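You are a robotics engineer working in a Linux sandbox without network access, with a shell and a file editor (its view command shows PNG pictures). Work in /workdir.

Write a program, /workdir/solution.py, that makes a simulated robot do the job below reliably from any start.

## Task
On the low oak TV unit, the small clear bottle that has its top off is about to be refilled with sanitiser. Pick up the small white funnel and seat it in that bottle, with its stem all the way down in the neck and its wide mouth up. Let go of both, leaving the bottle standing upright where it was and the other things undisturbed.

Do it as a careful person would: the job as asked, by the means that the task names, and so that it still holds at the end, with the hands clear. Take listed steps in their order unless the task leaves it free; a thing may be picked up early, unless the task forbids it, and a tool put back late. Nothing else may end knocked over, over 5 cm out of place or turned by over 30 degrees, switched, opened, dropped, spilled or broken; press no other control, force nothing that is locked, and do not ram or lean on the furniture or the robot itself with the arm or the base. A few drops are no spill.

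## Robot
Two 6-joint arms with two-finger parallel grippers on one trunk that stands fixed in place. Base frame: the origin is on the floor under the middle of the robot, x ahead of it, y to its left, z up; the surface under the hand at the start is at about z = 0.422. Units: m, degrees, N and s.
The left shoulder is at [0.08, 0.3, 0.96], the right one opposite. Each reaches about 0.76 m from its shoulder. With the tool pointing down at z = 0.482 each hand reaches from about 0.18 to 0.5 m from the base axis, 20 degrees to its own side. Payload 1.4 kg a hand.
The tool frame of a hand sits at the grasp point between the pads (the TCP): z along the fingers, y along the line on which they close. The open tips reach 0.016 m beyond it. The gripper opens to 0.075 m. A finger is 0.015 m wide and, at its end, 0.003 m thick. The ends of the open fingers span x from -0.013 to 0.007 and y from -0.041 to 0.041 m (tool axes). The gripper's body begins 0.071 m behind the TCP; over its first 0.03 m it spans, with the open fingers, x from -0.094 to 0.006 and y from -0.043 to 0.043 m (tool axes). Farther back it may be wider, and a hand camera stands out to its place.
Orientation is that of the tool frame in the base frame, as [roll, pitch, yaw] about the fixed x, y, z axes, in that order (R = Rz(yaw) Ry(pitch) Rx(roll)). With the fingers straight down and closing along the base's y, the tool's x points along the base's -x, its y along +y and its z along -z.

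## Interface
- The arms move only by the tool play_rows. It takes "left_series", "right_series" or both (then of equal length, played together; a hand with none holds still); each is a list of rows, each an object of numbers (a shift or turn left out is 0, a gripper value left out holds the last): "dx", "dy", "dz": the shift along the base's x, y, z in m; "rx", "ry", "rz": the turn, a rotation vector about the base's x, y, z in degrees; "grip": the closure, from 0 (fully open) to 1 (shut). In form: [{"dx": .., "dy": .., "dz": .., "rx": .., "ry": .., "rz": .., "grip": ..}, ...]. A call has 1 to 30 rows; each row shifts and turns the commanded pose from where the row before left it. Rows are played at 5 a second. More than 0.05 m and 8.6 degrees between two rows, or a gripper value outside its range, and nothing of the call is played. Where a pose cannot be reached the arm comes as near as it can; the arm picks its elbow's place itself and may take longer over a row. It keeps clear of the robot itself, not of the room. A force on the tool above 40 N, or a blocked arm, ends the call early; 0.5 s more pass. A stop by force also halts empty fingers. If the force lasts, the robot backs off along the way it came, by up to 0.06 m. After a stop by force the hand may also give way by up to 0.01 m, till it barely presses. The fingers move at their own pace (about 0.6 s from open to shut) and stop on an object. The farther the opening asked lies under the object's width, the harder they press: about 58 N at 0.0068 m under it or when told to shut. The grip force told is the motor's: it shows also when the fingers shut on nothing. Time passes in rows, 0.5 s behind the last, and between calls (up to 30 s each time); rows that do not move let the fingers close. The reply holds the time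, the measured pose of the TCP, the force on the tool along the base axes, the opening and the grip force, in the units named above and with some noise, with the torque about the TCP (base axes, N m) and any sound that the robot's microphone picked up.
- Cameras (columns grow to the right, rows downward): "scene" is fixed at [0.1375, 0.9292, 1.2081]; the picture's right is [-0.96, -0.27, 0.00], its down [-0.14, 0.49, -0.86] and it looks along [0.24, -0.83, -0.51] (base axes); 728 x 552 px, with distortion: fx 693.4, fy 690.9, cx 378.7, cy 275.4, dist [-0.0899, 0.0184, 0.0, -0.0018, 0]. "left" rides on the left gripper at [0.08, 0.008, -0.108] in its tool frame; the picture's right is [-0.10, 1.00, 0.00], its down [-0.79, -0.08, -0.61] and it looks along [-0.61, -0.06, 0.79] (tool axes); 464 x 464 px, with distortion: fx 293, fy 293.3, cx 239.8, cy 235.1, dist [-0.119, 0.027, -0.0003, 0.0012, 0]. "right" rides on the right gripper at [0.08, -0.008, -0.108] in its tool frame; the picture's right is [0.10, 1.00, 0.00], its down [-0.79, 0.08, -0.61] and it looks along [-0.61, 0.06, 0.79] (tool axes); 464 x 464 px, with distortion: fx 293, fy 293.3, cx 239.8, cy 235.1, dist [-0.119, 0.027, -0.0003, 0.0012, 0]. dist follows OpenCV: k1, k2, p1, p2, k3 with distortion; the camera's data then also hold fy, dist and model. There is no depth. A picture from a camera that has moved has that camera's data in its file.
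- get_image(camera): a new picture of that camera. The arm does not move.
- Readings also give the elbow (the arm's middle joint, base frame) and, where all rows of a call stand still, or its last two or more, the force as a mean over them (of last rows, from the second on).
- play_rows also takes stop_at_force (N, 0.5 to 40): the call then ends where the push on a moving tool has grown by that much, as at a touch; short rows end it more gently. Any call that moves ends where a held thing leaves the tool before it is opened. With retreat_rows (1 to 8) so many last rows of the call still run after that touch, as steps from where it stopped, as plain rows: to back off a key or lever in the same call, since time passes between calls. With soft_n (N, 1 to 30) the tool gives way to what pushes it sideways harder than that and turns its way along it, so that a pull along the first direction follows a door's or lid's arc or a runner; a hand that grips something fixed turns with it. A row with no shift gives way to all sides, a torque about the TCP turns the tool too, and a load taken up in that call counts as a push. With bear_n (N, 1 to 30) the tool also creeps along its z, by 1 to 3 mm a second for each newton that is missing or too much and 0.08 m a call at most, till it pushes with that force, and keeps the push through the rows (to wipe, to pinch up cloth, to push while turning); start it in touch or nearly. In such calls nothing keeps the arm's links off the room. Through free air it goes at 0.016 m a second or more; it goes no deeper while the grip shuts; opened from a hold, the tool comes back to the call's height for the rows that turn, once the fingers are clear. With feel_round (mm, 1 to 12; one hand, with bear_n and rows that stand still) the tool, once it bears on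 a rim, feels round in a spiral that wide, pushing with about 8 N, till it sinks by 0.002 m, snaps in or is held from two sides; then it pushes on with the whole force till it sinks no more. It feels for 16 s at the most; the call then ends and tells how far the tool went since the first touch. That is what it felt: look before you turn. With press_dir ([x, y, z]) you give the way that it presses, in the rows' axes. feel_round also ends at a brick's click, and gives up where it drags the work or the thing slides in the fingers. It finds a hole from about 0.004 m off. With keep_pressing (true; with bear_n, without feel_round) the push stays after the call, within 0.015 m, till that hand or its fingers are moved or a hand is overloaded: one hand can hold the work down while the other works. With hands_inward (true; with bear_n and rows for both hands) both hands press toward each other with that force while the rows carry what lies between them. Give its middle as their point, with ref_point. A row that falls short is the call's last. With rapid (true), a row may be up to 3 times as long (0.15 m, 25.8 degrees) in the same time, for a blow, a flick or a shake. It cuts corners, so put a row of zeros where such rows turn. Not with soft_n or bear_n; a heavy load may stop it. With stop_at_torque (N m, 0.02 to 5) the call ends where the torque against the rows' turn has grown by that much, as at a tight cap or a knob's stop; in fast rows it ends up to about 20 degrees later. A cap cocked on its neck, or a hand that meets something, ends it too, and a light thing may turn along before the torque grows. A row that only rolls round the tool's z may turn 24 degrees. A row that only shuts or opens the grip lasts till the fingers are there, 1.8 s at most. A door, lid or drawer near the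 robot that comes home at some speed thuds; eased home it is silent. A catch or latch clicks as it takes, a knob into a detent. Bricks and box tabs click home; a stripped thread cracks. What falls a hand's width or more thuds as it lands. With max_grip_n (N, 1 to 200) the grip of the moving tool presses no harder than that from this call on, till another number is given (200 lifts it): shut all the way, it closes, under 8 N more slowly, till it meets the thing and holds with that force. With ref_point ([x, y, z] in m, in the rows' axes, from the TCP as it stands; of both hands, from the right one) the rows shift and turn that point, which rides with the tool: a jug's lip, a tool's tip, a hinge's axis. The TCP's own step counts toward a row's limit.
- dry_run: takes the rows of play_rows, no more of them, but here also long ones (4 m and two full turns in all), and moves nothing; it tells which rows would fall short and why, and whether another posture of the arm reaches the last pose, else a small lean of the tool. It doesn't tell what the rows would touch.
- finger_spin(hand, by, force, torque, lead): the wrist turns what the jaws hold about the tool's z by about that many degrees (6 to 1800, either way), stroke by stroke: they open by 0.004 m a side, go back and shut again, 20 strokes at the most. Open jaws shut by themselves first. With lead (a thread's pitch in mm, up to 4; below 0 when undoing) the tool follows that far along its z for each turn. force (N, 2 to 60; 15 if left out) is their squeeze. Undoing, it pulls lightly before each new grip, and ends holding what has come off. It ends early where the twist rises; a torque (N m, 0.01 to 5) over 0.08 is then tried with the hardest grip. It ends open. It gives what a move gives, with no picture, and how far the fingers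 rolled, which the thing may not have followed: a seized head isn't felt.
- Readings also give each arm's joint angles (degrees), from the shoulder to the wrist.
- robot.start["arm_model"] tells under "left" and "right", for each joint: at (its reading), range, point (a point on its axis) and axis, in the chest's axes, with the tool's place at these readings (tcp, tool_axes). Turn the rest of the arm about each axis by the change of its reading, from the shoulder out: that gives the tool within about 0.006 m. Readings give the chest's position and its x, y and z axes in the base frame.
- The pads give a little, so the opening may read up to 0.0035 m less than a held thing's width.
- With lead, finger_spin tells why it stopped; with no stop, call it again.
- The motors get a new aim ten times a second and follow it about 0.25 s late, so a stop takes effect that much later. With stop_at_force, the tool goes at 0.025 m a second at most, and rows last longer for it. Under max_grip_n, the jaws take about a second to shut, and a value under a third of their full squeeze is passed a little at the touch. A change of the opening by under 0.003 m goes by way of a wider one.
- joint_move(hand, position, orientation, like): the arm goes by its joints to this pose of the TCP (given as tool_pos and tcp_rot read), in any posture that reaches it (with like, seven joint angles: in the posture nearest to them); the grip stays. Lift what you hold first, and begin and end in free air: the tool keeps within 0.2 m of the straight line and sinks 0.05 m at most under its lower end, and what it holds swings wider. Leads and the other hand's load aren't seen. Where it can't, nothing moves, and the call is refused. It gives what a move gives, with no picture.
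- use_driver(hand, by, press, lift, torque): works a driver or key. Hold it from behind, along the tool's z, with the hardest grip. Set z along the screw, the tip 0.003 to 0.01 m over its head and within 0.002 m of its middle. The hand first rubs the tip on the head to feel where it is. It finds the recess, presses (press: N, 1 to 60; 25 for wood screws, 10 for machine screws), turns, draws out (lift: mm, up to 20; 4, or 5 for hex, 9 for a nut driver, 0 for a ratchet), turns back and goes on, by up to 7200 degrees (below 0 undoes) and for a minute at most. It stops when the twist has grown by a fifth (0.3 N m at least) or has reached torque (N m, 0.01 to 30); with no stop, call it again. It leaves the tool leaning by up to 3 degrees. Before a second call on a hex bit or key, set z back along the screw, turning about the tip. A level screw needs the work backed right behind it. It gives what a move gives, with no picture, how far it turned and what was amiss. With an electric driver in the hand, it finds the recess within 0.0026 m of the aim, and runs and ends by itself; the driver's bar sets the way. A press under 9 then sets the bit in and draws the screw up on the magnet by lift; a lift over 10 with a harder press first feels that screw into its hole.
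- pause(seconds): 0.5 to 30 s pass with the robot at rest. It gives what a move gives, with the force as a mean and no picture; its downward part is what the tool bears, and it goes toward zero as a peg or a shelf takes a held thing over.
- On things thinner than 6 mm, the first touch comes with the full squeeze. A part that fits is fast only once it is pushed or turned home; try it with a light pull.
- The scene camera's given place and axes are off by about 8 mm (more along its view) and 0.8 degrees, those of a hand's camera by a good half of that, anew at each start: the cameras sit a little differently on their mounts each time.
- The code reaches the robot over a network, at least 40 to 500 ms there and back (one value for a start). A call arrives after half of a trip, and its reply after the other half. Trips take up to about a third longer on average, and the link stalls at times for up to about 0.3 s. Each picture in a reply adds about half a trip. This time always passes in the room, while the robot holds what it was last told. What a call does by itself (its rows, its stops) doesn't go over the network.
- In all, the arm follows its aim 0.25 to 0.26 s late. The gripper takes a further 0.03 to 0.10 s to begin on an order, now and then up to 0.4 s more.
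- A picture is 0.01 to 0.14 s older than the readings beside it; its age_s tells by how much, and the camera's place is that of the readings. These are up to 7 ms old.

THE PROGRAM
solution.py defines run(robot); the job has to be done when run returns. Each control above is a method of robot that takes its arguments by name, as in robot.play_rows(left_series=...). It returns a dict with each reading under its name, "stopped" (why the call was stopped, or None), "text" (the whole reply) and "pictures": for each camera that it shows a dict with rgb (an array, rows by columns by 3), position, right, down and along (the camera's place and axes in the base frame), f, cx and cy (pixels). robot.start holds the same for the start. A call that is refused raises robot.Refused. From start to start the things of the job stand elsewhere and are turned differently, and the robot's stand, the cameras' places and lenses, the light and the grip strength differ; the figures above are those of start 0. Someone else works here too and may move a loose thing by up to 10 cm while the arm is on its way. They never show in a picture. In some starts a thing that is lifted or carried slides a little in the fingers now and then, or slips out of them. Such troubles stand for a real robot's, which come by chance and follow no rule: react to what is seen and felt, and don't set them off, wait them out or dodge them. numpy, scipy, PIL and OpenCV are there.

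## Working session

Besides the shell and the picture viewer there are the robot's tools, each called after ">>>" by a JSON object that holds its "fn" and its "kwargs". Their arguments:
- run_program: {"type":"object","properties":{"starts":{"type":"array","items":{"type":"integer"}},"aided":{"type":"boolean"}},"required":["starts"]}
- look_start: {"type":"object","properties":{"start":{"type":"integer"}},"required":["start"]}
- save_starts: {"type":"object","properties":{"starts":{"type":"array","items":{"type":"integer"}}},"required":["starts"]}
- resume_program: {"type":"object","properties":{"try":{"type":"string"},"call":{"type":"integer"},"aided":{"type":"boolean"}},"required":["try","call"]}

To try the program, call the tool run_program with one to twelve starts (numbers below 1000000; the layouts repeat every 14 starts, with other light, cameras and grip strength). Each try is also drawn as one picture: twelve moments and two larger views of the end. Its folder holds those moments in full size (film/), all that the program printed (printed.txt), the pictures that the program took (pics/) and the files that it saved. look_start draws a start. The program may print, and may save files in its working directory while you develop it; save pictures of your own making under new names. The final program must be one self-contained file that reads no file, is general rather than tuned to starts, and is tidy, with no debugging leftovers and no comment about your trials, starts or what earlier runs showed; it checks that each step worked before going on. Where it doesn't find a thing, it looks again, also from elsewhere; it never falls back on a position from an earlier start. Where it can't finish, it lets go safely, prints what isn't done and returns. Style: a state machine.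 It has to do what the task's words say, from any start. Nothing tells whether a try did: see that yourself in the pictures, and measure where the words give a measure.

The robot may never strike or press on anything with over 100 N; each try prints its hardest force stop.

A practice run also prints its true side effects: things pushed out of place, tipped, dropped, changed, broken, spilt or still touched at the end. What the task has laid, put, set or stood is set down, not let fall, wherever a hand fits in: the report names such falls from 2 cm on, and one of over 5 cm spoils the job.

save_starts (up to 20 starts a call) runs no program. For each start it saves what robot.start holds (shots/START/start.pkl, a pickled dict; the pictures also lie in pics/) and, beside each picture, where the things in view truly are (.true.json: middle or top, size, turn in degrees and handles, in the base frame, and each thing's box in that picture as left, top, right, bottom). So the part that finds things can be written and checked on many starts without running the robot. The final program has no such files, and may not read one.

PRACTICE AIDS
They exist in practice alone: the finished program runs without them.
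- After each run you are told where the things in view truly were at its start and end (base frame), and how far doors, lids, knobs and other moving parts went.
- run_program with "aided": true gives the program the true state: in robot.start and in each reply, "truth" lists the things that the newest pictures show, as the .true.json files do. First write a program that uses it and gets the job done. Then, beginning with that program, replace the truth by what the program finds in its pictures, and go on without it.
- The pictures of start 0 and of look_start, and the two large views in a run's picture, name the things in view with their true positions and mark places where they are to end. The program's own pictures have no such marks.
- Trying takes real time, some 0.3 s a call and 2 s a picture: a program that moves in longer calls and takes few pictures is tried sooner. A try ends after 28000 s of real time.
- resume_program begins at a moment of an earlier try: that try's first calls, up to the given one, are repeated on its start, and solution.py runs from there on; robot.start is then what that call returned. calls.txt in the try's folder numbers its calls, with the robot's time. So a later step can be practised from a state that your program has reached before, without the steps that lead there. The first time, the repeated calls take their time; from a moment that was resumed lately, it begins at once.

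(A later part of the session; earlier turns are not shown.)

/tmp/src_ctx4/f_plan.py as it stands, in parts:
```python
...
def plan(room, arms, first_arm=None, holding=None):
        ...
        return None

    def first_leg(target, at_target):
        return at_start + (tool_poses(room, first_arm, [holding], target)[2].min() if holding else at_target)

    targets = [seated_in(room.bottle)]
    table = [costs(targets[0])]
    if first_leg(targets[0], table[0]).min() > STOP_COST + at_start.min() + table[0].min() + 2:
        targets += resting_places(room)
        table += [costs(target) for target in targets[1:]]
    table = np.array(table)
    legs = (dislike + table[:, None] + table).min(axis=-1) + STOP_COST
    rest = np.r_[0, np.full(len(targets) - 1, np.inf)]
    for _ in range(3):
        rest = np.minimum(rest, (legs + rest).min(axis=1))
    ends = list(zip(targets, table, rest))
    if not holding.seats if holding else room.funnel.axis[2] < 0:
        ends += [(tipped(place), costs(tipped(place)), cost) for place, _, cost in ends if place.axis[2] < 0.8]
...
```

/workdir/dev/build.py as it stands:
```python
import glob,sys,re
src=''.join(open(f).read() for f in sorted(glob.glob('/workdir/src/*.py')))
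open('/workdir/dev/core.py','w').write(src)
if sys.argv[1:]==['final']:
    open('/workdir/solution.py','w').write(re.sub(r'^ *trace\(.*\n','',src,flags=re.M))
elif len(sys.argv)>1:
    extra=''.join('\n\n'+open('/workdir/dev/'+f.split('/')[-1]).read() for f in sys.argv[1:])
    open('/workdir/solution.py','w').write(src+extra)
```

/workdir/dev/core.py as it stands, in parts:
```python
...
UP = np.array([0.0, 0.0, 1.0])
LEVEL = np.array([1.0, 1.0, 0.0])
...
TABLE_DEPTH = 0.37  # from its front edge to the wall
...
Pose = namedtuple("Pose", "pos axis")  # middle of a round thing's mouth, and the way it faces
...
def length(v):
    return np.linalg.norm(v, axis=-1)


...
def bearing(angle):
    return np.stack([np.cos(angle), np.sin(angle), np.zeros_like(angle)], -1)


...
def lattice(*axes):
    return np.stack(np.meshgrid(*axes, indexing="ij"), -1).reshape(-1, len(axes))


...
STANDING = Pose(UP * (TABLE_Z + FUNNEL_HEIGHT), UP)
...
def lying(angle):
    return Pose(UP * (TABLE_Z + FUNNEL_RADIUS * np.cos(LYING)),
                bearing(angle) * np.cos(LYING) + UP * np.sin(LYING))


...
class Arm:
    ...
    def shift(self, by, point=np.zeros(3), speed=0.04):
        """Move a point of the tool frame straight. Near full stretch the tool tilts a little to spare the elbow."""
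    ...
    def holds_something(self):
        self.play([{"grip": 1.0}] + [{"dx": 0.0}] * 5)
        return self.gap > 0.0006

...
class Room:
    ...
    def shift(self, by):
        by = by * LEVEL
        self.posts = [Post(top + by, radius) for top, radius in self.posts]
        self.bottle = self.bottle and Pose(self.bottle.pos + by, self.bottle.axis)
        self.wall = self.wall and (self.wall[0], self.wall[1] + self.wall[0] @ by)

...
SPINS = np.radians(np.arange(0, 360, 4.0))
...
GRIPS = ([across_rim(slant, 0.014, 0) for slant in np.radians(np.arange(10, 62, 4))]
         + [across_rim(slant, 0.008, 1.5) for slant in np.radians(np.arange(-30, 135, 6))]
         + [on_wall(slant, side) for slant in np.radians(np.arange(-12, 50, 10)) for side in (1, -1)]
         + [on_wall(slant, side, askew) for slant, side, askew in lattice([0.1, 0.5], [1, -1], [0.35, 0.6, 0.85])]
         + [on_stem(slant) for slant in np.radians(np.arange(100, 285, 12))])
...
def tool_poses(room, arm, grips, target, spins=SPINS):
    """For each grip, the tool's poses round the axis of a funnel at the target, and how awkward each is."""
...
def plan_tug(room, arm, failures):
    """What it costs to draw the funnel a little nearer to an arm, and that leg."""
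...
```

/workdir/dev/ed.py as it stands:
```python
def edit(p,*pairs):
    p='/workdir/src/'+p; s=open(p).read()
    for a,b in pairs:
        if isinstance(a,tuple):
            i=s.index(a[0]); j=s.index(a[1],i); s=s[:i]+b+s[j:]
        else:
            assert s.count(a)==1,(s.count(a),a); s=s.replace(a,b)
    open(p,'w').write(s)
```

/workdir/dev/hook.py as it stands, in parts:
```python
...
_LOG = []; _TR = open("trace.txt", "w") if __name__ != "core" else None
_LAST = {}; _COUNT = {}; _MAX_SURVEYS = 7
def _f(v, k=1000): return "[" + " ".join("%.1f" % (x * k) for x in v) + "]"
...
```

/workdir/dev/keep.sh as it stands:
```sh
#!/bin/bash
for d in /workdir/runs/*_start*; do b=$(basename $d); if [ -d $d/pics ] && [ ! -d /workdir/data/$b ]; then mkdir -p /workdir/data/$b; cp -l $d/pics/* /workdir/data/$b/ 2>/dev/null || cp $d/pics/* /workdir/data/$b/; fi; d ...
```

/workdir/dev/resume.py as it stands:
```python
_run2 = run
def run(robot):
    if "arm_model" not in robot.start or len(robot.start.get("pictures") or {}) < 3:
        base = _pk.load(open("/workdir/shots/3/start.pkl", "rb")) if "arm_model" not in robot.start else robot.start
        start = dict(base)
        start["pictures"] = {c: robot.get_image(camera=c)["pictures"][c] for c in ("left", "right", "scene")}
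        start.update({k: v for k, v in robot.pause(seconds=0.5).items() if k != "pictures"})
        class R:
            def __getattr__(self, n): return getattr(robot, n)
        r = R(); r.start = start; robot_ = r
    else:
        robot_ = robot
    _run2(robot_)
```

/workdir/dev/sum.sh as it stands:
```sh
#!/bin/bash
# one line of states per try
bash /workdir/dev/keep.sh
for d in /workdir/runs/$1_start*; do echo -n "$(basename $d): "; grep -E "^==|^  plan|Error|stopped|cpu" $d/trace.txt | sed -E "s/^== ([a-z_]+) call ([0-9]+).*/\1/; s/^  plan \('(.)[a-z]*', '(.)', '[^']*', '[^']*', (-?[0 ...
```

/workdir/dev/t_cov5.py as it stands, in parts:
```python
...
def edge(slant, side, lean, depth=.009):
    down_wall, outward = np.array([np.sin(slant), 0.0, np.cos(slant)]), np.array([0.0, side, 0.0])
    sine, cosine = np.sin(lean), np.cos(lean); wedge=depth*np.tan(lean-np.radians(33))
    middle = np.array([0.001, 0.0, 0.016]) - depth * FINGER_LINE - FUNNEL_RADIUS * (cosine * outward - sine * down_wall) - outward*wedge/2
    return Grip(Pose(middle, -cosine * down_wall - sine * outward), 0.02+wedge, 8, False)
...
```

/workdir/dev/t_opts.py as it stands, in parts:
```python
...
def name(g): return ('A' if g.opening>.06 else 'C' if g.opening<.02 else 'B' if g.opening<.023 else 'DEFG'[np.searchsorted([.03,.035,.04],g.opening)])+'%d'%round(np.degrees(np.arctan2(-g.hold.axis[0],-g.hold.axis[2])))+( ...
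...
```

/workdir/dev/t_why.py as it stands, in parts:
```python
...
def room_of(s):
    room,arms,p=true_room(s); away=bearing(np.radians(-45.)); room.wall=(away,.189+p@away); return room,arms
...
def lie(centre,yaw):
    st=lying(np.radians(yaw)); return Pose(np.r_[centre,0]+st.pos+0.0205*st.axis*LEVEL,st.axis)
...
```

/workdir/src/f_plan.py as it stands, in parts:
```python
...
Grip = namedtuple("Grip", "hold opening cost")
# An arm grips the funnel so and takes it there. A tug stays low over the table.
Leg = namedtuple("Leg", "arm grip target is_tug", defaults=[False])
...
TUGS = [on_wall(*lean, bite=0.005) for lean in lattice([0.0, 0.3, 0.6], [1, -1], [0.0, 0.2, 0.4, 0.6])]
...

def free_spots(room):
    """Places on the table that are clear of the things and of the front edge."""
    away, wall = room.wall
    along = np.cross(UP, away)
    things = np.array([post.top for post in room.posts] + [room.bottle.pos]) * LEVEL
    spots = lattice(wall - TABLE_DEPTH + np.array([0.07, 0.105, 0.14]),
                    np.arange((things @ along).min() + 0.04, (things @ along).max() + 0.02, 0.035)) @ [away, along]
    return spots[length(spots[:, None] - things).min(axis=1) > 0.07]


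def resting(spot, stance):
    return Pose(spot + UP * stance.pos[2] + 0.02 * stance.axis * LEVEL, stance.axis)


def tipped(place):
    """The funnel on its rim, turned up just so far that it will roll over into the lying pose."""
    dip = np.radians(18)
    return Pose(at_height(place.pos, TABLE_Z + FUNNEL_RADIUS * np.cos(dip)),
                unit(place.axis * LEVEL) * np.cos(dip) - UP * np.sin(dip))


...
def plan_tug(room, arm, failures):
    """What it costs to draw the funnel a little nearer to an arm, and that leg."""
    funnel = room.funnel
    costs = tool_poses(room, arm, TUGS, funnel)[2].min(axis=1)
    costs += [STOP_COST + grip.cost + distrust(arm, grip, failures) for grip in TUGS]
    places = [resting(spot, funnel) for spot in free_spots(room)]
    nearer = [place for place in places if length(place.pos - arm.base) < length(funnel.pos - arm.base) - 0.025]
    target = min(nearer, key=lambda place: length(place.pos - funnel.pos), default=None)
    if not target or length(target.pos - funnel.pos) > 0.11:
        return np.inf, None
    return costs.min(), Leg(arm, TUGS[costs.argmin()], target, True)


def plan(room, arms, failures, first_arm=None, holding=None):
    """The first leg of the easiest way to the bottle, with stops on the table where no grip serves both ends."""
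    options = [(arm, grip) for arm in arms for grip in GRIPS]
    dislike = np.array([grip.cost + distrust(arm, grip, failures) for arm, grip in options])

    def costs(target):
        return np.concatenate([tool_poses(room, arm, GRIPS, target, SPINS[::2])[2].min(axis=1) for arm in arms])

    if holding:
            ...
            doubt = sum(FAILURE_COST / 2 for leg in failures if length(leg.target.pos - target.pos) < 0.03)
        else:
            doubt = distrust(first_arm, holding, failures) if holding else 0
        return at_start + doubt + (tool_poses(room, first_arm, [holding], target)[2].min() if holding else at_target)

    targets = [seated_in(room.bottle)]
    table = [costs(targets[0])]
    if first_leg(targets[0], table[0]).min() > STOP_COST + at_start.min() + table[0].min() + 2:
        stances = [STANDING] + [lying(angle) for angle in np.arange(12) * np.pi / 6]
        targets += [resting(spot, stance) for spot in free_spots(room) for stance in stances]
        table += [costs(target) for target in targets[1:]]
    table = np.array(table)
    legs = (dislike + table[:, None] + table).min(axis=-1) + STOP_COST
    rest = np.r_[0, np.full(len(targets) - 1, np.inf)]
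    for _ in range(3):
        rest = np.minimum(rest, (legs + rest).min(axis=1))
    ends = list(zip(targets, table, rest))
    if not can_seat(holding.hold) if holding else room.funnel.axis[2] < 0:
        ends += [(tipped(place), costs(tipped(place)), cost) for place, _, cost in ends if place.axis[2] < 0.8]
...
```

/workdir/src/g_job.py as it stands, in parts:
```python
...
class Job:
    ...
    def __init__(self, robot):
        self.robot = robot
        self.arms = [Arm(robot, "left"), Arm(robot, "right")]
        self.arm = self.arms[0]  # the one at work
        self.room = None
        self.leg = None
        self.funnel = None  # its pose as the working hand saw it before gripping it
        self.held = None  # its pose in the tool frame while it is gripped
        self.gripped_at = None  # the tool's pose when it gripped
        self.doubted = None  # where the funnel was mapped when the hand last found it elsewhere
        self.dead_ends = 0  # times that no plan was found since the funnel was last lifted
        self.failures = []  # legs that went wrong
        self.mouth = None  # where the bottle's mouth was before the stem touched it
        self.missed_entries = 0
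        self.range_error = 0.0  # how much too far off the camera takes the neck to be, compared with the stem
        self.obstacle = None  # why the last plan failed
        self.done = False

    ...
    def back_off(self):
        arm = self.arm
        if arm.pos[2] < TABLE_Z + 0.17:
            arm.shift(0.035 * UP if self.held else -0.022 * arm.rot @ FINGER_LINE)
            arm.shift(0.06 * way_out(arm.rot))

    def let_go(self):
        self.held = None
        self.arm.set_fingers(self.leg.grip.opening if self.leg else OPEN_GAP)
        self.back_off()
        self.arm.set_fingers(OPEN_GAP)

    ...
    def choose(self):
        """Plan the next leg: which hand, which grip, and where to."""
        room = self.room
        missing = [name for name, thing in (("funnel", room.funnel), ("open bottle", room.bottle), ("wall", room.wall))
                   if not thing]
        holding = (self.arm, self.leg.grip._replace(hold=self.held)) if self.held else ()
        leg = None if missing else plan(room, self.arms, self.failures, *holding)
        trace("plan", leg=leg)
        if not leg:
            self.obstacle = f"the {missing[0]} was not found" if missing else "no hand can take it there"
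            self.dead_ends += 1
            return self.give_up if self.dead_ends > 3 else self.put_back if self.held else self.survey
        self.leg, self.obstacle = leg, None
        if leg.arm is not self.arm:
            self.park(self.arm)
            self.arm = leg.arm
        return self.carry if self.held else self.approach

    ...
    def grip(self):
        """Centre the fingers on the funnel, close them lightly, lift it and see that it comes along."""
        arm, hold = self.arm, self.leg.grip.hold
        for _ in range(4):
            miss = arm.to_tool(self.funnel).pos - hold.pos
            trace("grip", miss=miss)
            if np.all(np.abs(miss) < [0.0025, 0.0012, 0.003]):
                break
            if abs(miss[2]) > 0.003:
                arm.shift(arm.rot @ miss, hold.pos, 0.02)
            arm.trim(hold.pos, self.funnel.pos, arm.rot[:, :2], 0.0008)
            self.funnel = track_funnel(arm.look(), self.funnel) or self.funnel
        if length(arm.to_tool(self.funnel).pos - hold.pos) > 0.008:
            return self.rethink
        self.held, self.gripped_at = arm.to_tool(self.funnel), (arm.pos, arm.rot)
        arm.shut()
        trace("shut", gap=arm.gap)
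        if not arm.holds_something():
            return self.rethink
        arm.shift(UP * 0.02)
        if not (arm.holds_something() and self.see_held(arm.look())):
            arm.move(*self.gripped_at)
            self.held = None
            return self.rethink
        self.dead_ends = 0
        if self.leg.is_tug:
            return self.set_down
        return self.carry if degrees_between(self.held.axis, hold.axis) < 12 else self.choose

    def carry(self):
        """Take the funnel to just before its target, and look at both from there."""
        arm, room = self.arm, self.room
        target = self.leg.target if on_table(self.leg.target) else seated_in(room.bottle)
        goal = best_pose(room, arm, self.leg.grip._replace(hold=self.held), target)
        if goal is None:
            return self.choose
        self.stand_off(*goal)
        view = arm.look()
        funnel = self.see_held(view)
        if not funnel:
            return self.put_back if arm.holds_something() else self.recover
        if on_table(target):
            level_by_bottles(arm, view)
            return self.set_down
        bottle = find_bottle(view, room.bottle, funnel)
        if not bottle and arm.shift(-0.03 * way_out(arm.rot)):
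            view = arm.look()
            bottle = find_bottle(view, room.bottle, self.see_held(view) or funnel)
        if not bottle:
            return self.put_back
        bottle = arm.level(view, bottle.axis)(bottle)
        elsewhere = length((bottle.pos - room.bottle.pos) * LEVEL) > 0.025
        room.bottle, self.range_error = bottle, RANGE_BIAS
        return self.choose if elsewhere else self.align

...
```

```bash
cd /workdir/dev; sed -i 's/if arm.pos\[2\] < TABLE_Z + 0.17:/if arm.pos[2] < TABLE_Z + 0.19:/' ../src/g_job.py; python3 build.py hook.py resume.py; cat > t_tug.py <<'E'
from t_why import *
for s,c,yaw in((9,[.646,.205],-157),(10,[.632,.097],150),(9,[.634,.186],-90),(4,[.655,.23],-150),(7,[.66,.225],-170),(2,[.6,.139],-153)):
    room,arms=room_of(s); room.funnel=lie(c,yaw); out=[]
    for te in(-.01,-.005,0,.005,.01):
        for a in arms: a.table_error=te
        tc,tug=plan_tug(room,arms[0],[]); reg=(tool_poses(room,arms[0],GRIPS,room.funnel,SPINS[::2])[2].min(1)+[g.cost for g in GRIPS])
        out.append('%s %.0f/%s %.0f'%(name(GRIPS[reg.argmin()]),reg.min(),tug and name(tug.grip),tc))
    print(s,c,'r %.0f'%(1000*length(c-arms[0].base[:2])),' | '.join(out),tug and (tug.target.pos-room.funnel.pos)*1000)
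E
python3 t_tug.py
```

```text
9 [0.646, 0.205] r 594 A10 inf/D17+ 25 | A10 inf/D17+ 18 | B38+ 15/B34+ 17 | B28+ 8/B17+ 15 | B28+ 6/B17+ 14 [-56.8 -28.1   0. ]
10 [0.632, 0.097] r 607 A10 inf/B0+ inf | A10 inf/B0+ inf | A10 inf/B17- 25 | A10 inf/B17- 18 | B18- 11/B17- 16 [-78.8 -26.5   0. ]
9 [0.634, 0.186] r 585 A10 inf/B0+ inf | A10 inf/B0+ inf | F6 40/B0+ inf | F29 31/E34 33 | F29 28/E34 30 [-45.2  -8.8   0. ]
4 [0.655, 0.23] r 599 A10 inf/None inf | A10 inf/None inf | A10 inf/None inf | B38+ 16/None inf | B38+ 9/None inf None
7 [0.66, 0.225] r 605 A10 inf/None inf | A10 inf/None inf | A10 inf/None inf | B18+ 18/None inf | B18+ 9/None inf None
2 [0.6, 0.139] r 564 B-12+ 7/D17+ 15 | B38+ 5/B34+ 14 | B38+ 5/B34+ 14 | B38+ 4/B17+ 14 | B28+ 4/B17+ 13 [-46.8   3.    0. ]
```

```bash
cd /workdir/dev; python3 - <<'E'
from ed import edit
edit('f_plan.py',
 (('def free_spots(room):', 'def tipped(place):'),
  '''def free_of(room, spots):
    """Those of the spots on the table that are clear of the things and of the front edge."""
    away, wall = room.wall
    things = np.array([post.top for post in room.posts] + [room.bottle.pos])
    clear = length((spots[:, None] - things) * LEVEL).min(axis=1) > 0.07
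    return spots[clear & (spots @ away > wall - TABLE_DEPTH + 0.065)]


def resting_places(room):
    """Ways to put the funnel down on the table, in front of the things."""
    away, wall = room.wall
    along = np.cross(UP, away)
    things = np.array([post.top for post in room.posts] + [room.bottle.pos]) @ along
    spots = lattice(wall - TABLE_DEPTH + np.array([0.07, 0.105, 0.14]),
                    np.arange(things.min() + 0.04, things.max() + 0.02, 0.035)) @ [away, along]
    stances = [STANDING] + [lying(angle) for angle in np.arange(12) * np.pi / 6]
    return [Pose(spot + stance.pos + 0.02 * stance.axis * LEVEL, stance.axis)
            for spot in free_of(room, spots) for stance in stances]


'''),
 (('    places = [resting(spot, funnel)', 'def plan(room'),
  '''    spots = free_of(room, funnel.pos + 0.06 * bearing(SPINS))
    spot = min(spots, key=lambda spot: length(spot - arm.base), default=funnel.pos)
    helps = length(spot - arm.base) < length(funnel.pos - arm.base) - 0.015
    return costs.min() if helps else np.inf, Leg(arm, TUGS[costs.argmin()], Pose(spot, funnel.axis), True)


'''),
 ("        stances = [STANDING] + [lying(angle) for angle in np.arange(12) * np.pi / 6]\n"
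  "        targets += [resting(spot, stance) for spot in free_spots(room) for stance in stances]\n",
  "        targets += resting_places(room)\n"))
E
python3 build.py hook.py resume.py; python3 t_tug.py
```

```text
9 [0.646, 0.205] r 594 A10 inf/D17+ 25 | A10 inf/D17+ 18 | B38+ 15/B34+ 17 | B28+ 8/B17+ 15 | B28+ 6/B17+ 14 [-53.  -28.2   0. ]
10 [0.632, 0.097] r 607 A10 inf/B0+ inf | A10 inf/B0+ inf | A10 inf/B17- 25 | A10 inf/B17- 18 | B18- 11/B17- 16 [-54.8 -24.4   0. ]
9 [0.634, 0.186] r 585 A10 inf/B0+ inf | A10 inf/B0+ inf | F6 40/B0+ inf | F29 31/E34 33 | F29 28/E34 30 [-60.   0.   0.]
4 [0.655, 0.23] r 599 A10 inf/B0+ inf | A10 inf/D17+ 24 | A10 inf/D17+ 18 | B38+ 16/D17+ 17 | B38+ 9/D17+ 15 [-48.5 -35.3   0. ]
7 [0.66, 0.225] r 605 A10 inf/B0+ inf | A10 inf/B0+ inf | A10 inf/B17+ 22 | B18+ 18/B17+ 17 | B18+ 9/B17+ 15 [-48.5 -35.3   0. ]
2 [0.6, 0.139] r 564 B-12+ 7/D17+ 15 | B38+ 5/B34+ 14 | B38+ 5/B34+ 14 | B38+ 4/B17+ 14 | B28+ 4/B17+ 13 [-58.7 -12.5   0. ]
```

>>> {"fn": "resume_program", "kwargs": {"try": "028_start107", "call": 26, "aided": true}}

```text
start 107: the program ran to its end; ended at 392 s after 116 calls; force stops 0; side effects: none; picture: runs/033_start107/film.png
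truly, at the start (base frame, m): small funnel middle [0.56, 0.16, 0.445], turned -67.0 degrees; small white-topped spray bottle middle [0.477, 0.087, 0.467], turned 123.0 degrees; large black pump head middle [0.444, -0.123, 0.654], slid to -0.0 (shut 0.0, open 0.014); large black pump top middle [0.441, -0.128, 0.531], turned 165.0 degrees; large black-topped pump bottle middle [0.441, -0.128, 0.52], turned 165.0 degrees; small pink pump middle [0.6, 0.031, 0.533], slid to -0.0 (shut 0.0, open 0.006); pink pump top middle [0.596, 0.034, 0.474], turned -41.0 degrees; small pink-topped lotion bottle middle [0.596, 0.034, 0.467], turned -41.0 degrees; pink spray button middle [0.658, 0.092, 0.533], slid to -0.0 (shut 0.0, open 0.005); clear spray cover middle [0.658, 0.092, 0.529], turned -35.0 degrees; pink spray top middle [0.658, 0.092, 0.475], turned -35.0 degrees; small pink-topped spray bottle middle [0.658, 0.092, 0.467], turned -35.0 degrees
truly, at the end (base frame, m): small funnel middle [0.477, 0.087, 0.515], turned -2.0 degrees; small white-topped spray bottle middle [0.477, 0.087, 0.467], turned 123.0 degrees; large black pump head middle [0.444, -0.123, 0.654], slid to -0.0 (shut 0.0, open 0.014); large black pump top middle [0.441, -0.128, 0.531], turned 165.0 degrees; large black-topped pump bottle middle [0.441, -0.128, 0.52], turned 165.0 degrees
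truly, parts that move: large black pump head slides from 0 (shut) to 14 (open) mm: -0 at the start, -0 to -0 on the way, -0 at the end; small pink pump slides from 0 (shut) to 6 (open) mm: -0 at the start, -0 to -0 on the way, -0 at the end; pink spray button slides from 0 (shut) to 5 (open) mm: -0 at the start, -0 to -0 on the way, -0 at the end; white spray button slides from 0 (shut) to 5 (open) mm: -0 at the start, -0 to -0 on the way, -0 at the end
Done: the funnel is seated in the bottle.
```

>>> {"fn": "resume_program", "kwargs": {"try": "028_start108", "call": 26, "aided": true}}

```text
start 108: the program ran to its end; ended at 674 s after 175 calls; force stops 0; side effects: funnel tipped; picture: runs/034_start108/film.png
truly, at the start (base frame, m): small funnel middle [0.545, 0.07, 0.445], turned 173.0 degrees; small white-topped spray bottle middle [0.452, -0.163, 0.467], turned 140.0 degrees; large black pump head middle [0.409, -0.229, 0.654], slid to -0.0 (shut 0.0, open 0.014); large black pump top middle [0.405, -0.234, 0.531], turned 165.0 degrees; large black-topped pump bottle middle [0.405, -0.234, 0.52], turned 165.0 degrees; small pink pump middle [0.565, -0.075, 0.533], slid to -0.0 (shut 0.0, open 0.006); pink pump top middle [0.561, -0.072, 0.474], turned -41.0 degrees; small pink-topped lotion bottle middle [0.561, -0.072, 0.467], turned -41.0 degrees; pink spray button middle [0.623, -0.014, 0.533], slid to -0.0 (shut 0.0, open 0.005); clear spray cover middle [0.623, -0.014, 0.529], turned -35.0 degrees; pink spray top middle [0.623, -0.014, 0.475], turned -35.0 degrees; small pink-topped spray bottle middle [0.623, -0.014, 0.467], turned -35.0 degrees
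truly, at the end (base frame, m): small funnel middle [0.634, 0.097, 0.435], turned -124.0 degrees; small white-topped spray bottle middle [0.452, -0.163, 0.467], turned 140.0 degrees; large black pump head middle [0.409, -0.229, 0.654], slid to -0.0 (shut 0.0, open 0.014); large black pump top middle [0.405, -0.234, 0.531], turned 165.0 degrees; large black-topped pump bottle middle [0.405, -0.234, 0.52], turned 165.0 degrees; small pink pump middle [0.565, -0.075, 0.533], slid to -0.0 (shut 0.0, open 0.006)
truly, parts that move: large black pump head slides from 0 (shut) to 14 (open) mm: -0 at the start, -0 to -0 on the way, -0 at the end; small pink pump slides from 0 (shut) to 6 (open) mm: -0 at the start, -0 to -0 on the way, -0 at the end; pink spray button slides from 0 (shut) to 5 (open) mm: -0 at the start, -0 to -0 on the way, -0 at the end; white spray button slides from 0 (shut) to 5 (open) mm: -0 at the start, -0 to -0 on the way, -0 at the end
    ^^^^^^^^^^^^^^^^^^^^^^^^^^^^^^^
RuntimeError: dev abort
```

```bash
cd /workdir; bash dev/sum.sh 033; bash dev/sum.sh 034; grep -E "^==|plan|cost|stopped|room|shut|track F|find_near|follow|grip" runs/033_start107/trace.txt | cut -c1-190 | sed -n '1,200p' | grep -n "" | sed -n '1,75p' | grep -v "follow move \[.*\(...\)\] miss XX" | cut -d: -f2- | awk '/^== approach/{p=1} p' | head -60
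```

```text
033_start107: survey choose (lT17>444) approach reach (lT34>444) grip set_down survey choose (lB-2>538) approach reach (lB-2>538) grip carry align enter insert check finish cpu 138 t=388
034_start108: survey choose (lT17>444) approach reach (lT17>444) grip set_down put_back survey choose (none) survey choose (none) survey choose (lT17>444) approach reach (none) choose (none) survey choose (lB8>538) approach reach (lT17>444) grip set_down put_back survey choose (none) survey choose (none)     if _COUNT.get("survey", 0) > _MAX_SURVEYS or _COUNT.get("align", 0) > 9: raise RuntimeError("dev abort") RuntimeError: dev abort cpu 256 t=673
== approach call 13 t=104 left [310.1 331.8 799.0] gap 74.5 held None
  follow move [273.9 -95.7 -254.7] miss [-1.2 -0.8 0.7] jm [-0.1 -0.4 0.3 0.5 0.0 -0.2] lag [-0.1 1.2 -0.6 -1.0 -0.3 -0.1]
  #15 find_near F 0.94 [630.4 189.9 439.7]<yaw -159 tilt 66> d[4.2 -14.0 -4.5]  TF[646, 205, 435] t67 TB[477, 87] t0
== reach call 15 t=136 left [582.7 235.5 545.3] gap 74.5 held None
  plan ('left', 'T', '[5.6 -21.4 20.2]', '[-50.3 -45.4 -73.5]', 34, '[577.4 166.3 444.2]<yaw -159 tilt 67>')
  follow move [14.8 -19.3 3.3] miss [-2.5 -0.8 0.2] jm [-0.1 -0.2 0.8 -0.5 -0.1 -0.2] lag [-0.1 1.0 -1.1 0.0 -0.2 0.5]
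  follow move [0.2 3.3 -5.0] miss [-1.3 0.1 -0.3] jm [-0.1 -0.0 0.4 -0.5 0.2 -0.1] lag [0.2 0.8 -0.7 0.9 0.1 -0.2]
  #19 track F 0.97 [630.1 190.7 438.0]<yaw -160 tilt 66> d[-2.1 0.1 -2.2]  TF[646, 205, 435] t67 TB[477, 87] t0
  follow move [15.9 -5.8 -33.0] miss [-1.3 -0.2 0.0] jm [-0.1 -0.1 0.6 -0.5 0.1 0.0] lag [0.2 0.9 -0.9 1.0 -0.4 0.3]
  #21 track F 0.92 [631.3 193.1 437.5]<yaw -160 tilt 67> d[-1.4 1.4 -1.2]  TF[646, 205, 435] t67 TB[477, 87] t0
  follow move [5.0 -6.2 -30.5] miss [-1.8 -0.1 -1.8] jm [-0.0 0.2 0.1 -0.2 0.0 -0.0] lag [-0.1 0.6 -0.5 0.7 -0.3 -0.3]
  #23 track F 0.85 [629.4 192.3 437.2]<yaw -161 tilt 68> d[-2.2 -0.9 -0.3]  TF[646, 205, 435] t67 TB[477, 87] t0
  follow move [14.7 -2.2 -14.4] miss [-1.1 0.5 -0.3] jm [0.1 -0.3 0.5 0.1 -0.1 0.1] lag [0.1 1.1 -0.8 0.4 -0.2 0.3]
  #25 track F 0.84 [628.8 195.1 436.6]<yaw -161 tilt 67> d[-0.5 2.8 -0.6]  TF[646, 205, 435] t67 TB[477, 87] t0
== grip call 25 t=156 left [628.3 202.4 465.3] gap 21.6 held None
  grip miss [2.2 1.0 -0.2]
  shut gap 0.0025
  follow move [-0.2 0.0 20.1] miss [-0.6 -0.2 -0.9] jm [0.0 0.1 -0.0 -0.1 -0.2 0.1] lag [0.1 -0.9 0.3 -0.3 -0.1 0.3]
  #32 track F 0.86 [631.0 190.8 462.8]<yaw -159 tilt 56> d[-3.0 -2.5 2.4]  TF[645, 202, 456] t56 TB[477, 87] t0
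== set_down call 32 t=167 left [633.2 200.6 489.1] gap 2.5 held [4.3 -21.7 17.4]<yaw -155 tilt 140>
  follow move [-58.4 -26.5 4.4] miss [0.2 -0.0 0.7] jm [0.1 -0.1 0.2 -0.1 -0.2 -0.1] lag [-0.3 0.9 0.1 -0.3 0.5 0.4]
  #34 track F 0.89 [577.9 165.7 467.6]<yaw -159 tilt 67> d[0.2 -0.3 -0.1]  TF[594, 179, 467] t67 TB[477, 87] t0
  follow move [-0.6 0.5 -23.0] miss [-1.7 -0.2 -1.9] jm [-0.1 0.3 -0.1 -0.0 0.1 -0.0] lag [-0.0 0.5 -0.2 0.5 0.2 0.4]
  #36 track F 0.81 [576.0 165.6 442.9]<yaw -159 tilt 67> d[0.2 -0.3 -0.1]  TF[592, 179, 442] t67 TB[477, 87] t0
  follow move [1.3 0.6 -7.3] miss [-1.8 0.5 0.2] jm [-0.0 -0.3 0.8 -0.3 0.1 -0.1] lag [0.2 1.1 -1.1 0.8 -0.2 0.4]
  follow move [-18.2 1.3 12.6] miss [-1.4 0.0 -2.3] jm [-0.1 0.3 -0.3 0.3 0.1 0.1] lag [-0.1 -1.1 0.6 -0.7 0.2 -0.4]
  follow move [-29.1 12.0 51.9] miss [-0.9 1.8 -0.6] jm [0.2 -0.1 0.2 0.2 -0.0 0.2] lag [-0.0 -0.7 0.1 -0.7 0.3 0.2]
== survey call 41 t=186 left [522.8 190.7 524.3] gap 74.6 held None
  follow move [-212.8 139.3 275.7] miss [-1.9 -0.9 0.4] jm [-0.3 -0.3 0.4 -0.0 0.3 -0.3] lag [0.5 -0.5 -0.1 0.5 0.0 -0.0]
  follow move [-0.8 0.3 -3.8] miss [-2.1 -0.7 -0.2] jm [-0.2 -0.1 0.2 0.2 0.1 -0.0] lag [0.0 0.9 -0.5 -0.6 0.2 0.4]
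  follow move [111.9 -229.2 -20.5] miss [-1.3 -0.8 -0.6] jm [-0.1 0.3 -0.3 0.5 -0.2 0.2] lag [-0.0 0.5 0.0 -0.0 -0.1 -0.5]
  follow move [-108.9 230.5 20.4] miss [0.8 -1.4 1.5] jm [-0.3 -0.5 0.1 -0.1 0.0 -0.4] lag [0.4 -0.3 0.2 -0.4 0.3 0.7]
  follow move [82.0 200.7 -19.9] miss [-3.4 -2.3 -1.1] jm [-0.1 -0.0 0.5 0.2 0.2 0.2] lag [0.3 0.8 -0.8 0.2 0.1 0.2]
  follow move [-76.7 -197.5 21.2] miss [0.5 -2.3 1.4] jm [-0.5 -0.4 0.0 0.2 0.0 -0.7] lag [0.3 -0.4 0.3 -0.6 -0.3 0.4]
  room F [579.7 167.9 444.2]<yaw -150 tilt 67> B [482.5 88.4 513.0][0.0 0.0] ['[599.8 32.9 546.0]', '[665.9 89.8 546.0]', '[430.1 -127.5 622.0]', '[430.1 -127.5 672.0]'] (-46, np.float64(0.5
== choose call 52 t=209 left [310.8 328.6 801.5] gap 74.6 held None
  cost total 5.8 rest 0.0
  plan ('left', 'B', '[-2.7 -21.4 16.4]', '[3.1 -45.4 -89.0]', -2, '[482.5 88.4 538.5][0.0 0.0]')
== approach call 52 t=209 left [310.8 328.6 801.5] gap 74.6 held None
  follow move [221.7 -143.7 -265.5] miss [-0.0 -2.4 -1.6] jm [-0.3 0.3 -0.6 0.4 0.0 -0.2] lag [0.1 0.5 0.2 -0.8 0.3 -0.1]
  #54 find_near F 0.91 [577.3 166.0 438.9]<yaw -154 tilt 68> d[-2.3 -1.9 -5.3]  TF[591, 179, 435] t67 TB[477, 87] t0
== reach call 54 t=241 left [532.2 182.8 534.6] gap 74.6 held None
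  cost total 5.5 rest 0.0
  plan ('left', 'B', '[-2.7 -21.4 16.4]', '[3.1 -45.4 -89.0]', -2, '[478.7 85.7 538.5][0.0 0.0]')
  follow move [-2.1 3.0 1.4] miss [-0.4 -1.6 -0.3] jm [-0.3 0.2 -0.1 -0.3 0.3 -0.2] lag [0.4 -0.3 0.4 -0.2 -0.6 0.5]
  follow move [-0.0 1.0 -5.7] miss [-1.0 -0.9 -1.2] jm [-0.2 0.2 -0.1 -0.2 0.1 0.1] lag [0.4 0.6 -0.3 0.1 -0.4 0.2]
  #58 track F 0.96 [575.8 167.2 438.3]<yaw -154 tilt 67> d[-0.0 1.9 -0.1]  TF[591, 179, 435] t67 TB[477, 87] t0
  follow move [16.1 2.6 -30.4] miss [-1.1 -1.3 -1.4] jm [-0.1 0.2 -0.2 0.3 -0.2 -0.1] lag [0.3 0.6 -0.2 0.2 -0.1 0.4]
  #60 track F 0.90 [574.8 167.7 437.9]<yaw -154 tilt 68> d[-1.1 0.4 -0.4]  TF[591, 179, 435] t67 TB[477, 87] t0
  follow move [8.9 -1.2 -26.8] miss [-0.4 0.8 -1.7] jm [0.1 0.3 -0.4 0.4 0.0 0.0] lag [0.1 0.5 0.1 0.1 0.3 0.3]
  #62 track F 0.83 [573.8 167.8 437.8]<yaw -155 tilt 68> d[-0.9 0.2 -0.0]  TF[591, 179, 435] t67 TB[477, 87] t0
  follow move [12.2 2.3 -16.3] miss [-1.5 -0.0 -1.9] jm [-0.1 0.3 -0.3 0.2 0.2 -0.1] lag [0.3 0.5 -0.1 0.2 -0.5 0.5]
  #64 track F 0.68 [573.7 168.7 437.4]<yaw -155 tilt 67> d[-0.1 0.9 -0.4]  TF[591, 179, 435] t67 TB[477, 87] t0
== grip call 64 t=258 left [563.3 188.6 451.3] gap 22.5 held None
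  grip miss [-1.6 1.5 0.4]
  follow move [1.3 0.5 1.0] miss [-0.1 0.2 -0.0] jm [-0.0 0.0 0.0 -0.1 0.0 0.3] lag [0.3 0.6 -0.2 0.1 -0.0 0.3]
  #66 track F 0.68 [573.0 168.6 437.5]<yaw -155 tilt 68> d[-0.7 -0.1 0.1]  TF[591, 179, 435] t67 TB[477, 87] t0
  grip miss [-0.3 0.1 -0.5]
  shut gap 0.0048
  follow move [-0.1 0.0 20.0] miss [-4.0 -0.1 -4.0] jm [-0.1 0.5 0.0 -0.2 -0.1 -0.1] lag [-0.1 -1.3 0.3 -0.3 0.4 -0.1]
```

```bash
cd /workdir; grep -E "^==|plan|cost|stopped|shut|track F|find_near|grip|room" runs/034_start108/trace.txt | cut -c1-170 | grep -v "== survey\|== choose" | head -70
```

```text
  room F [607.8 100.2 444.2]<yaw 150 tilt 67> B [444.5 -169.2 513.0][0.0 0.0] ['[551.9 -79.0 546.0]', '[615.6 -21.4 546.0]', '[395.1 -231.0 622.0]', '[395.1 -231.0 672.0]
  plan ('left', 'T', '[2.7 21.4 21.6]', '[-26.3 45.4 -85.1]', 17, '[550.1 83.7 444.2]<yaw 150 tilt 67>')
== approach call 13 t=115 left [311.3 329.5 800.8] gap 74.7 held None
  #15 find_near F 0.91 [613.8 102.4 446.1]<yaw 151 tilt 67> d[6.0 2.2 1.9]  TF[632, 97, 435] t67 TB[452, -163] t0
== reach call 15 t=150 left [573.0 93.9 553.1] gap 74.7 held None
  plan ('left', 'T', '[2.7 21.4 21.6]', '[-26.3 45.4 -85.1]', 17, '[557.4 85.1 444.2]<yaw 151 tilt 67>')
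  #19 track F 0.92 [616.4 103.2 447.0]<yaw 151 tilt 68> d[1.3 1.6 0.5]  TF[632, 97, 435] t67 TB[452, -163] t0
  #21 track F 0.95 [614.7 103.6 445.3]<yaw 152 tilt 67> d[-1.3 0.2 -1.6]  TF[632, 97, 435] t67 TB[452, -163] t0
  #23 track F 0.88 [613.9 103.2 444.5]<yaw 152 tilt 67> d[-1.0 -0.3 -0.8]  TF[632, 97, 435] t67 TB[452, -163] t0
  #25 track F 0.87 [612.7 100.3 444.5]<yaw 152 tilt 68> d[-1.3 -2.8 -0.0]  TF[632, 97, 435] t67 TB[452, -163] t0
== grip call 25 t=170 left [611.2 95.4 472.2] gap 22.2 held None
  grip miss [1.2 -2.4 -1.2]
  #32 track F 0.85 [613.1 100.0 444.9]<yaw 152 tilt 67> d[0.5 -0.4 0.4]  TF[632, 97, 435] t67 TB[452, -163] t0
  grip miss [-0.5 -0.4 -1.9]
  shut gap 0.0021
  #39 track F 0.93 [610.9 97.5 470.2]<yaw 160 tilt 56> d[-4.4 -1.1 2.5]  TF[628, 98, 455] t55 TB[452, -163] t0
== set_down call 39 t=193 left [614.9 91.5 495.6] gap 2.1 held [3.7 21.6 14.8]<yaw 127 tilt 162>
== put_back call 40 t=196 left [614.8 91.6 495.5] gap 2.1 held [3.7 21.6 14.8]<yaw 127 tilt 162>
  room F [618.1 98.8 444.2]<yaw 156 tilt 67> B [454.3 -168.9 513.0][0.0 0.0] ['[561.9 -78.3 546.0]', '[625.8 -21.3 546.0]', '[396.1 -240.1 622.0]', '[396.1 -240.1 672.0]'
  plan None
  room F [619.5 100.2 444.2]<yaw 154 tilt 67> B [455.2 -169.5 513.0][0.0 0.0] ['[628.8 -20.5 546.0]', '[565.6 -78.1 546.0]', '[393.6 -236.9 622.0]', '[393.6 -236.9 672.0]
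  plan None
  room F [624.2 108.4 444.2]<yaw 154 tilt 67> B [456.1 -160.3 513.0][0.0 0.0] ['[567.4 -70.6 546.0]', '[632.0 -12.4 546.0]', '[394.2 -225.1 622.0]', '[394.2 -225.1 672.0]
  plan ('left', 'T', '[2.7 -21.4 21.6]', '[-26.3 -45.4 -85.1]', 17, '[569.4 84.0 444.2]<yaw 154 tilt 67>')
== approach call 92 t=385 left [308.5 330.6 800.3] gap 74.8 held None
  #94 find_near F 0.99 [619.7 103.0 447.3]<yaw 154 tilt 67> d[-4.5 -5.4 3.2]  TF[633, 97, 435] t67 TB[452, -163] t0
== reach call 94 t=421 left [602.9 124.2 554.5] gap 74.8 held None
  plan None
  plan None
  room F [627.5 113.3 444.2]<yaw 154 tilt 67> B [458.9 -153.6 513.0][0.0 0.0] ['[570.8 -65.1 546.0]', '[635.2 -7.6 546.0]', '[401.0 -226.9 622.0]', '[401.0 -226.9 672.0]'
  cost total 15.9 rest 0.0
  plan ('left', 'B', '[-0.8 -21.4 16.3]', '[-12.4 -45.4 -88.2]', 8, '[458.9 -153.6 538.5][0.0 0.0]')
== approach call 111 t=466 left [310.6 329.9 800.5] gap 74.8 held None
  #113 find_near F 0.99 [619.2 103.8 447.0]<yaw 154 tilt 67> d[-8.3 -9.5 2.9]  TF[633, 97, 435] t67 TB[452, -163] t0
== reach call 113 t=502 left [610.5 131.4 548.7] gap 74.8 held None
  plan ('left', 'T', '[2.7 21.4 21.6]', '[-26.3 45.4 -85.1]', 17, '[565.6 78.8 444.2]<yaw 154 tilt 67>')
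  #118 track F 0.93 [615.9 106.2 445.7]<yaw 158 tilt 66> d[-4.5 3.0 -1.6]  TF[633, 97, 435] t67 TB[452, -163] t0
  #120 track F 0.95 [615.2 102.1 444.7]<yaw 157 tilt 67> d[-2.6 -3.2 -1.6]  TF[633, 97, 435] t67 TB[452, -163] t0
  #122 track F 0.92 [615.3 102.8 444.2]<yaw 158 tilt 67> d[-0.3 0.8 -0.7]  TF[633, 97, 435] t67 TB[452, -163] t0
  #124 track F 0.87 [614.1 99.1 444.1]<yaw 158 tilt 67> d[-1.1 -3.7 -0.1]  TF[633, 97, 435] t67 TB[452, -163] t0
== grip call 124 t=532 left [613.8 95.3 472.5] gap 22.7 held None
  grip miss [3.1 -1.9 -1.4]
  #128 track F 0.87 [614.4 99.4 444.2]<yaw 158 tilt 67> d[0.2 0.3 0.1]  TF[633, 97, 435] t67 TB[452, -163] t0
  grip miss [-0.7 0.9 -1.1]
  shut gap 0.0022
  #135 track F 0.93 [612.4 97.6 469.2]<yaw 168 tilt 57> d[-2.8 -1.4 3.8]  TF[630, 100, 455] t56 TB[452, -163] t0
== set_down call 135 t=551 left [616.2 90.8 494.7] gap 1.5 held [2.7 21.3 15.8]<yaw 119 tilt 161>
== put_back call 136 t=554 left [615.8 90.8 494.6] gap 1.5 held [2.7 21.3 15.8]<yaw 119 tilt 161>
  room F [611.0 104.6 444.2]<yaw 162 tilt 67> B [445.5 -162.4 513.0][0.0 0.0] ['[617.4 -14.3 546.0]', '[554.4 -71.7 546.0]', '[393.8 -229.9 622.0]', '[393.8 -229.9 672.0]
  plan None
  room F [623.5 110.3 444.2]<yaw 163 tilt 67> B [459.5 -157.3 513.0][0.0 0.0] ['[631.8 -7.8 546.0]', '[569.2 -67.4 546.0]', '[401.8 -228.5 622.0]', '[401.8 -228.5 672.0]'
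  plan None
```

```bash
cd /workdir/dev; python3 - <<'E'
from ed import edit
edit('g_job.py',
 ('''        if self.leg.is_tug:
            return self.set_down
''',''),
 ('''            return self.rethink
        arm.shift(UP * 0.02)
''','''            return self.rethink
        if self.leg.is_tug:
            return self.tug
        arm.shift(UP * 0.02)
'''),
 ('''    def carry(self):''','''    def tug(self):
        """Slide the funnel in from the edge of reach, to where it can be gripped well."""
        moved = self.arm.shift((self.leg.target.pos - self.room.funnel.pos) * LEVEL + 0.004 * UP)
        if not (moved and self.arm.holds_something()):
            self.held = None
            return self.rethink
        self.dead_ends = 0
        self.let_go()
        return self.survey

    def carry(self):'''),
 ("self.dead_ends > 3","self.dead_ends > 4"),
 ("times that no plan was found since the funnel was last lifted","times that no plan was found since the funnel was last moved"))
edit('f_plan.py',("A tug stays low over the table.","A tug only slides it along the table."))
E
sed -i 's/_MAX_SURVEYS = 7/_MAX_SURVEYS = 10/' hook.py; python3 build.py hook.py resume.py
```

```text
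(no output)
```

>>> {"fn": "resume_program", "kwargs": {"try": "028_start108", "call": 26, "aided": true}}

```text
start 108: the program ran to its end; ended at 359 s after 108 calls; force stops 0; side effects: none; picture: runs/035_start108/film.png
truly, at the start (base frame, m): small funnel middle [0.545, 0.07, 0.445], turned 173.0 degrees; small white-topped spray bottle middle [0.452, -0.163, 0.467], turned 140.0 degrees; large black pump head middle [0.409, -0.229, 0.654], slid to -0.0 (shut 0.0, open 0.014); large black pump top middle [0.405, -0.234, 0.531], turned 165.0 degrees; large black-topped pump bottle middle [0.405, -0.234, 0.52], turned 165.0 degrees; small pink pump middle [0.565, -0.075, 0.533], slid to -0.0 (shut 0.0, open 0.006); pink pump top middle [0.561, -0.072, 0.474], turned -41.0 degrees; small pink-topped lotion bottle middle [0.561, -0.072, 0.467], turned -41.0 degrees; pink spray button middle [0.623, -0.014, 0.533], slid to -0.0 (shut 0.0, open 0.005); clear spray cover middle [0.623, -0.014, 0.529], turned -35.0 degrees; pink spray top middle [0.623, -0.014, 0.475], turned -35.0 degrees; small pink-topped spray bottle middle [0.623, -0.014, 0.467], turned -35.0 degrees
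truly, at the end (base frame, m): small funnel middle [0.452, -0.163, 0.515], turned -28.0 degrees; small white-topped spray bottle middle [0.452, -0.163, 0.467], turned 140.0 degrees; large black pump head middle [0.409, -0.229, 0.654], slid to -0.0 (shut 0.0, open 0.014); large black pump top middle [0.405, -0.234, 0.531], turned 165.0 degrees; large black-topped pump bottle middle [0.405, -0.234, 0.52], turned 165.0 degrees; small pink pump middle [0.565, -0.075, 0.533], slid to -0.0 (shut 0.0, open 0.006)
truly, parts that move: large black pump head slides from 0 (shut) to 14 (open) mm: -0 at the start, -0 to -0 on the way, -0 at the end; small pink pump slides from 0 (shut) to 6 (open) mm: -0 at the start, -0 to -0 on the way, -0 at the end; pink spray button slides from 0 (shut) to 5 (open) mm: -0 at the start, -0 to -0 on the way, -0 at the end; white spray button slides from 0 (shut) to 5 (open) mm: -0 at the start, -0 to -0 on the way, -0 at the end
Done: the funnel is seated in the bottle.
```

```bash
cd /workdir; bash dev/sum.sh 035; python3 dev/build.py final; cp solution.py dev/old/final_v2.py; python3 dev/build.py hook.py
```

```text
035_start108: survey choose (lT17>444) approach reach (lT17>444) grip tug survey choose (lB28>538) approach reach (lB28>538) grip carry align enter insert check finish cpu 67 t=352
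```

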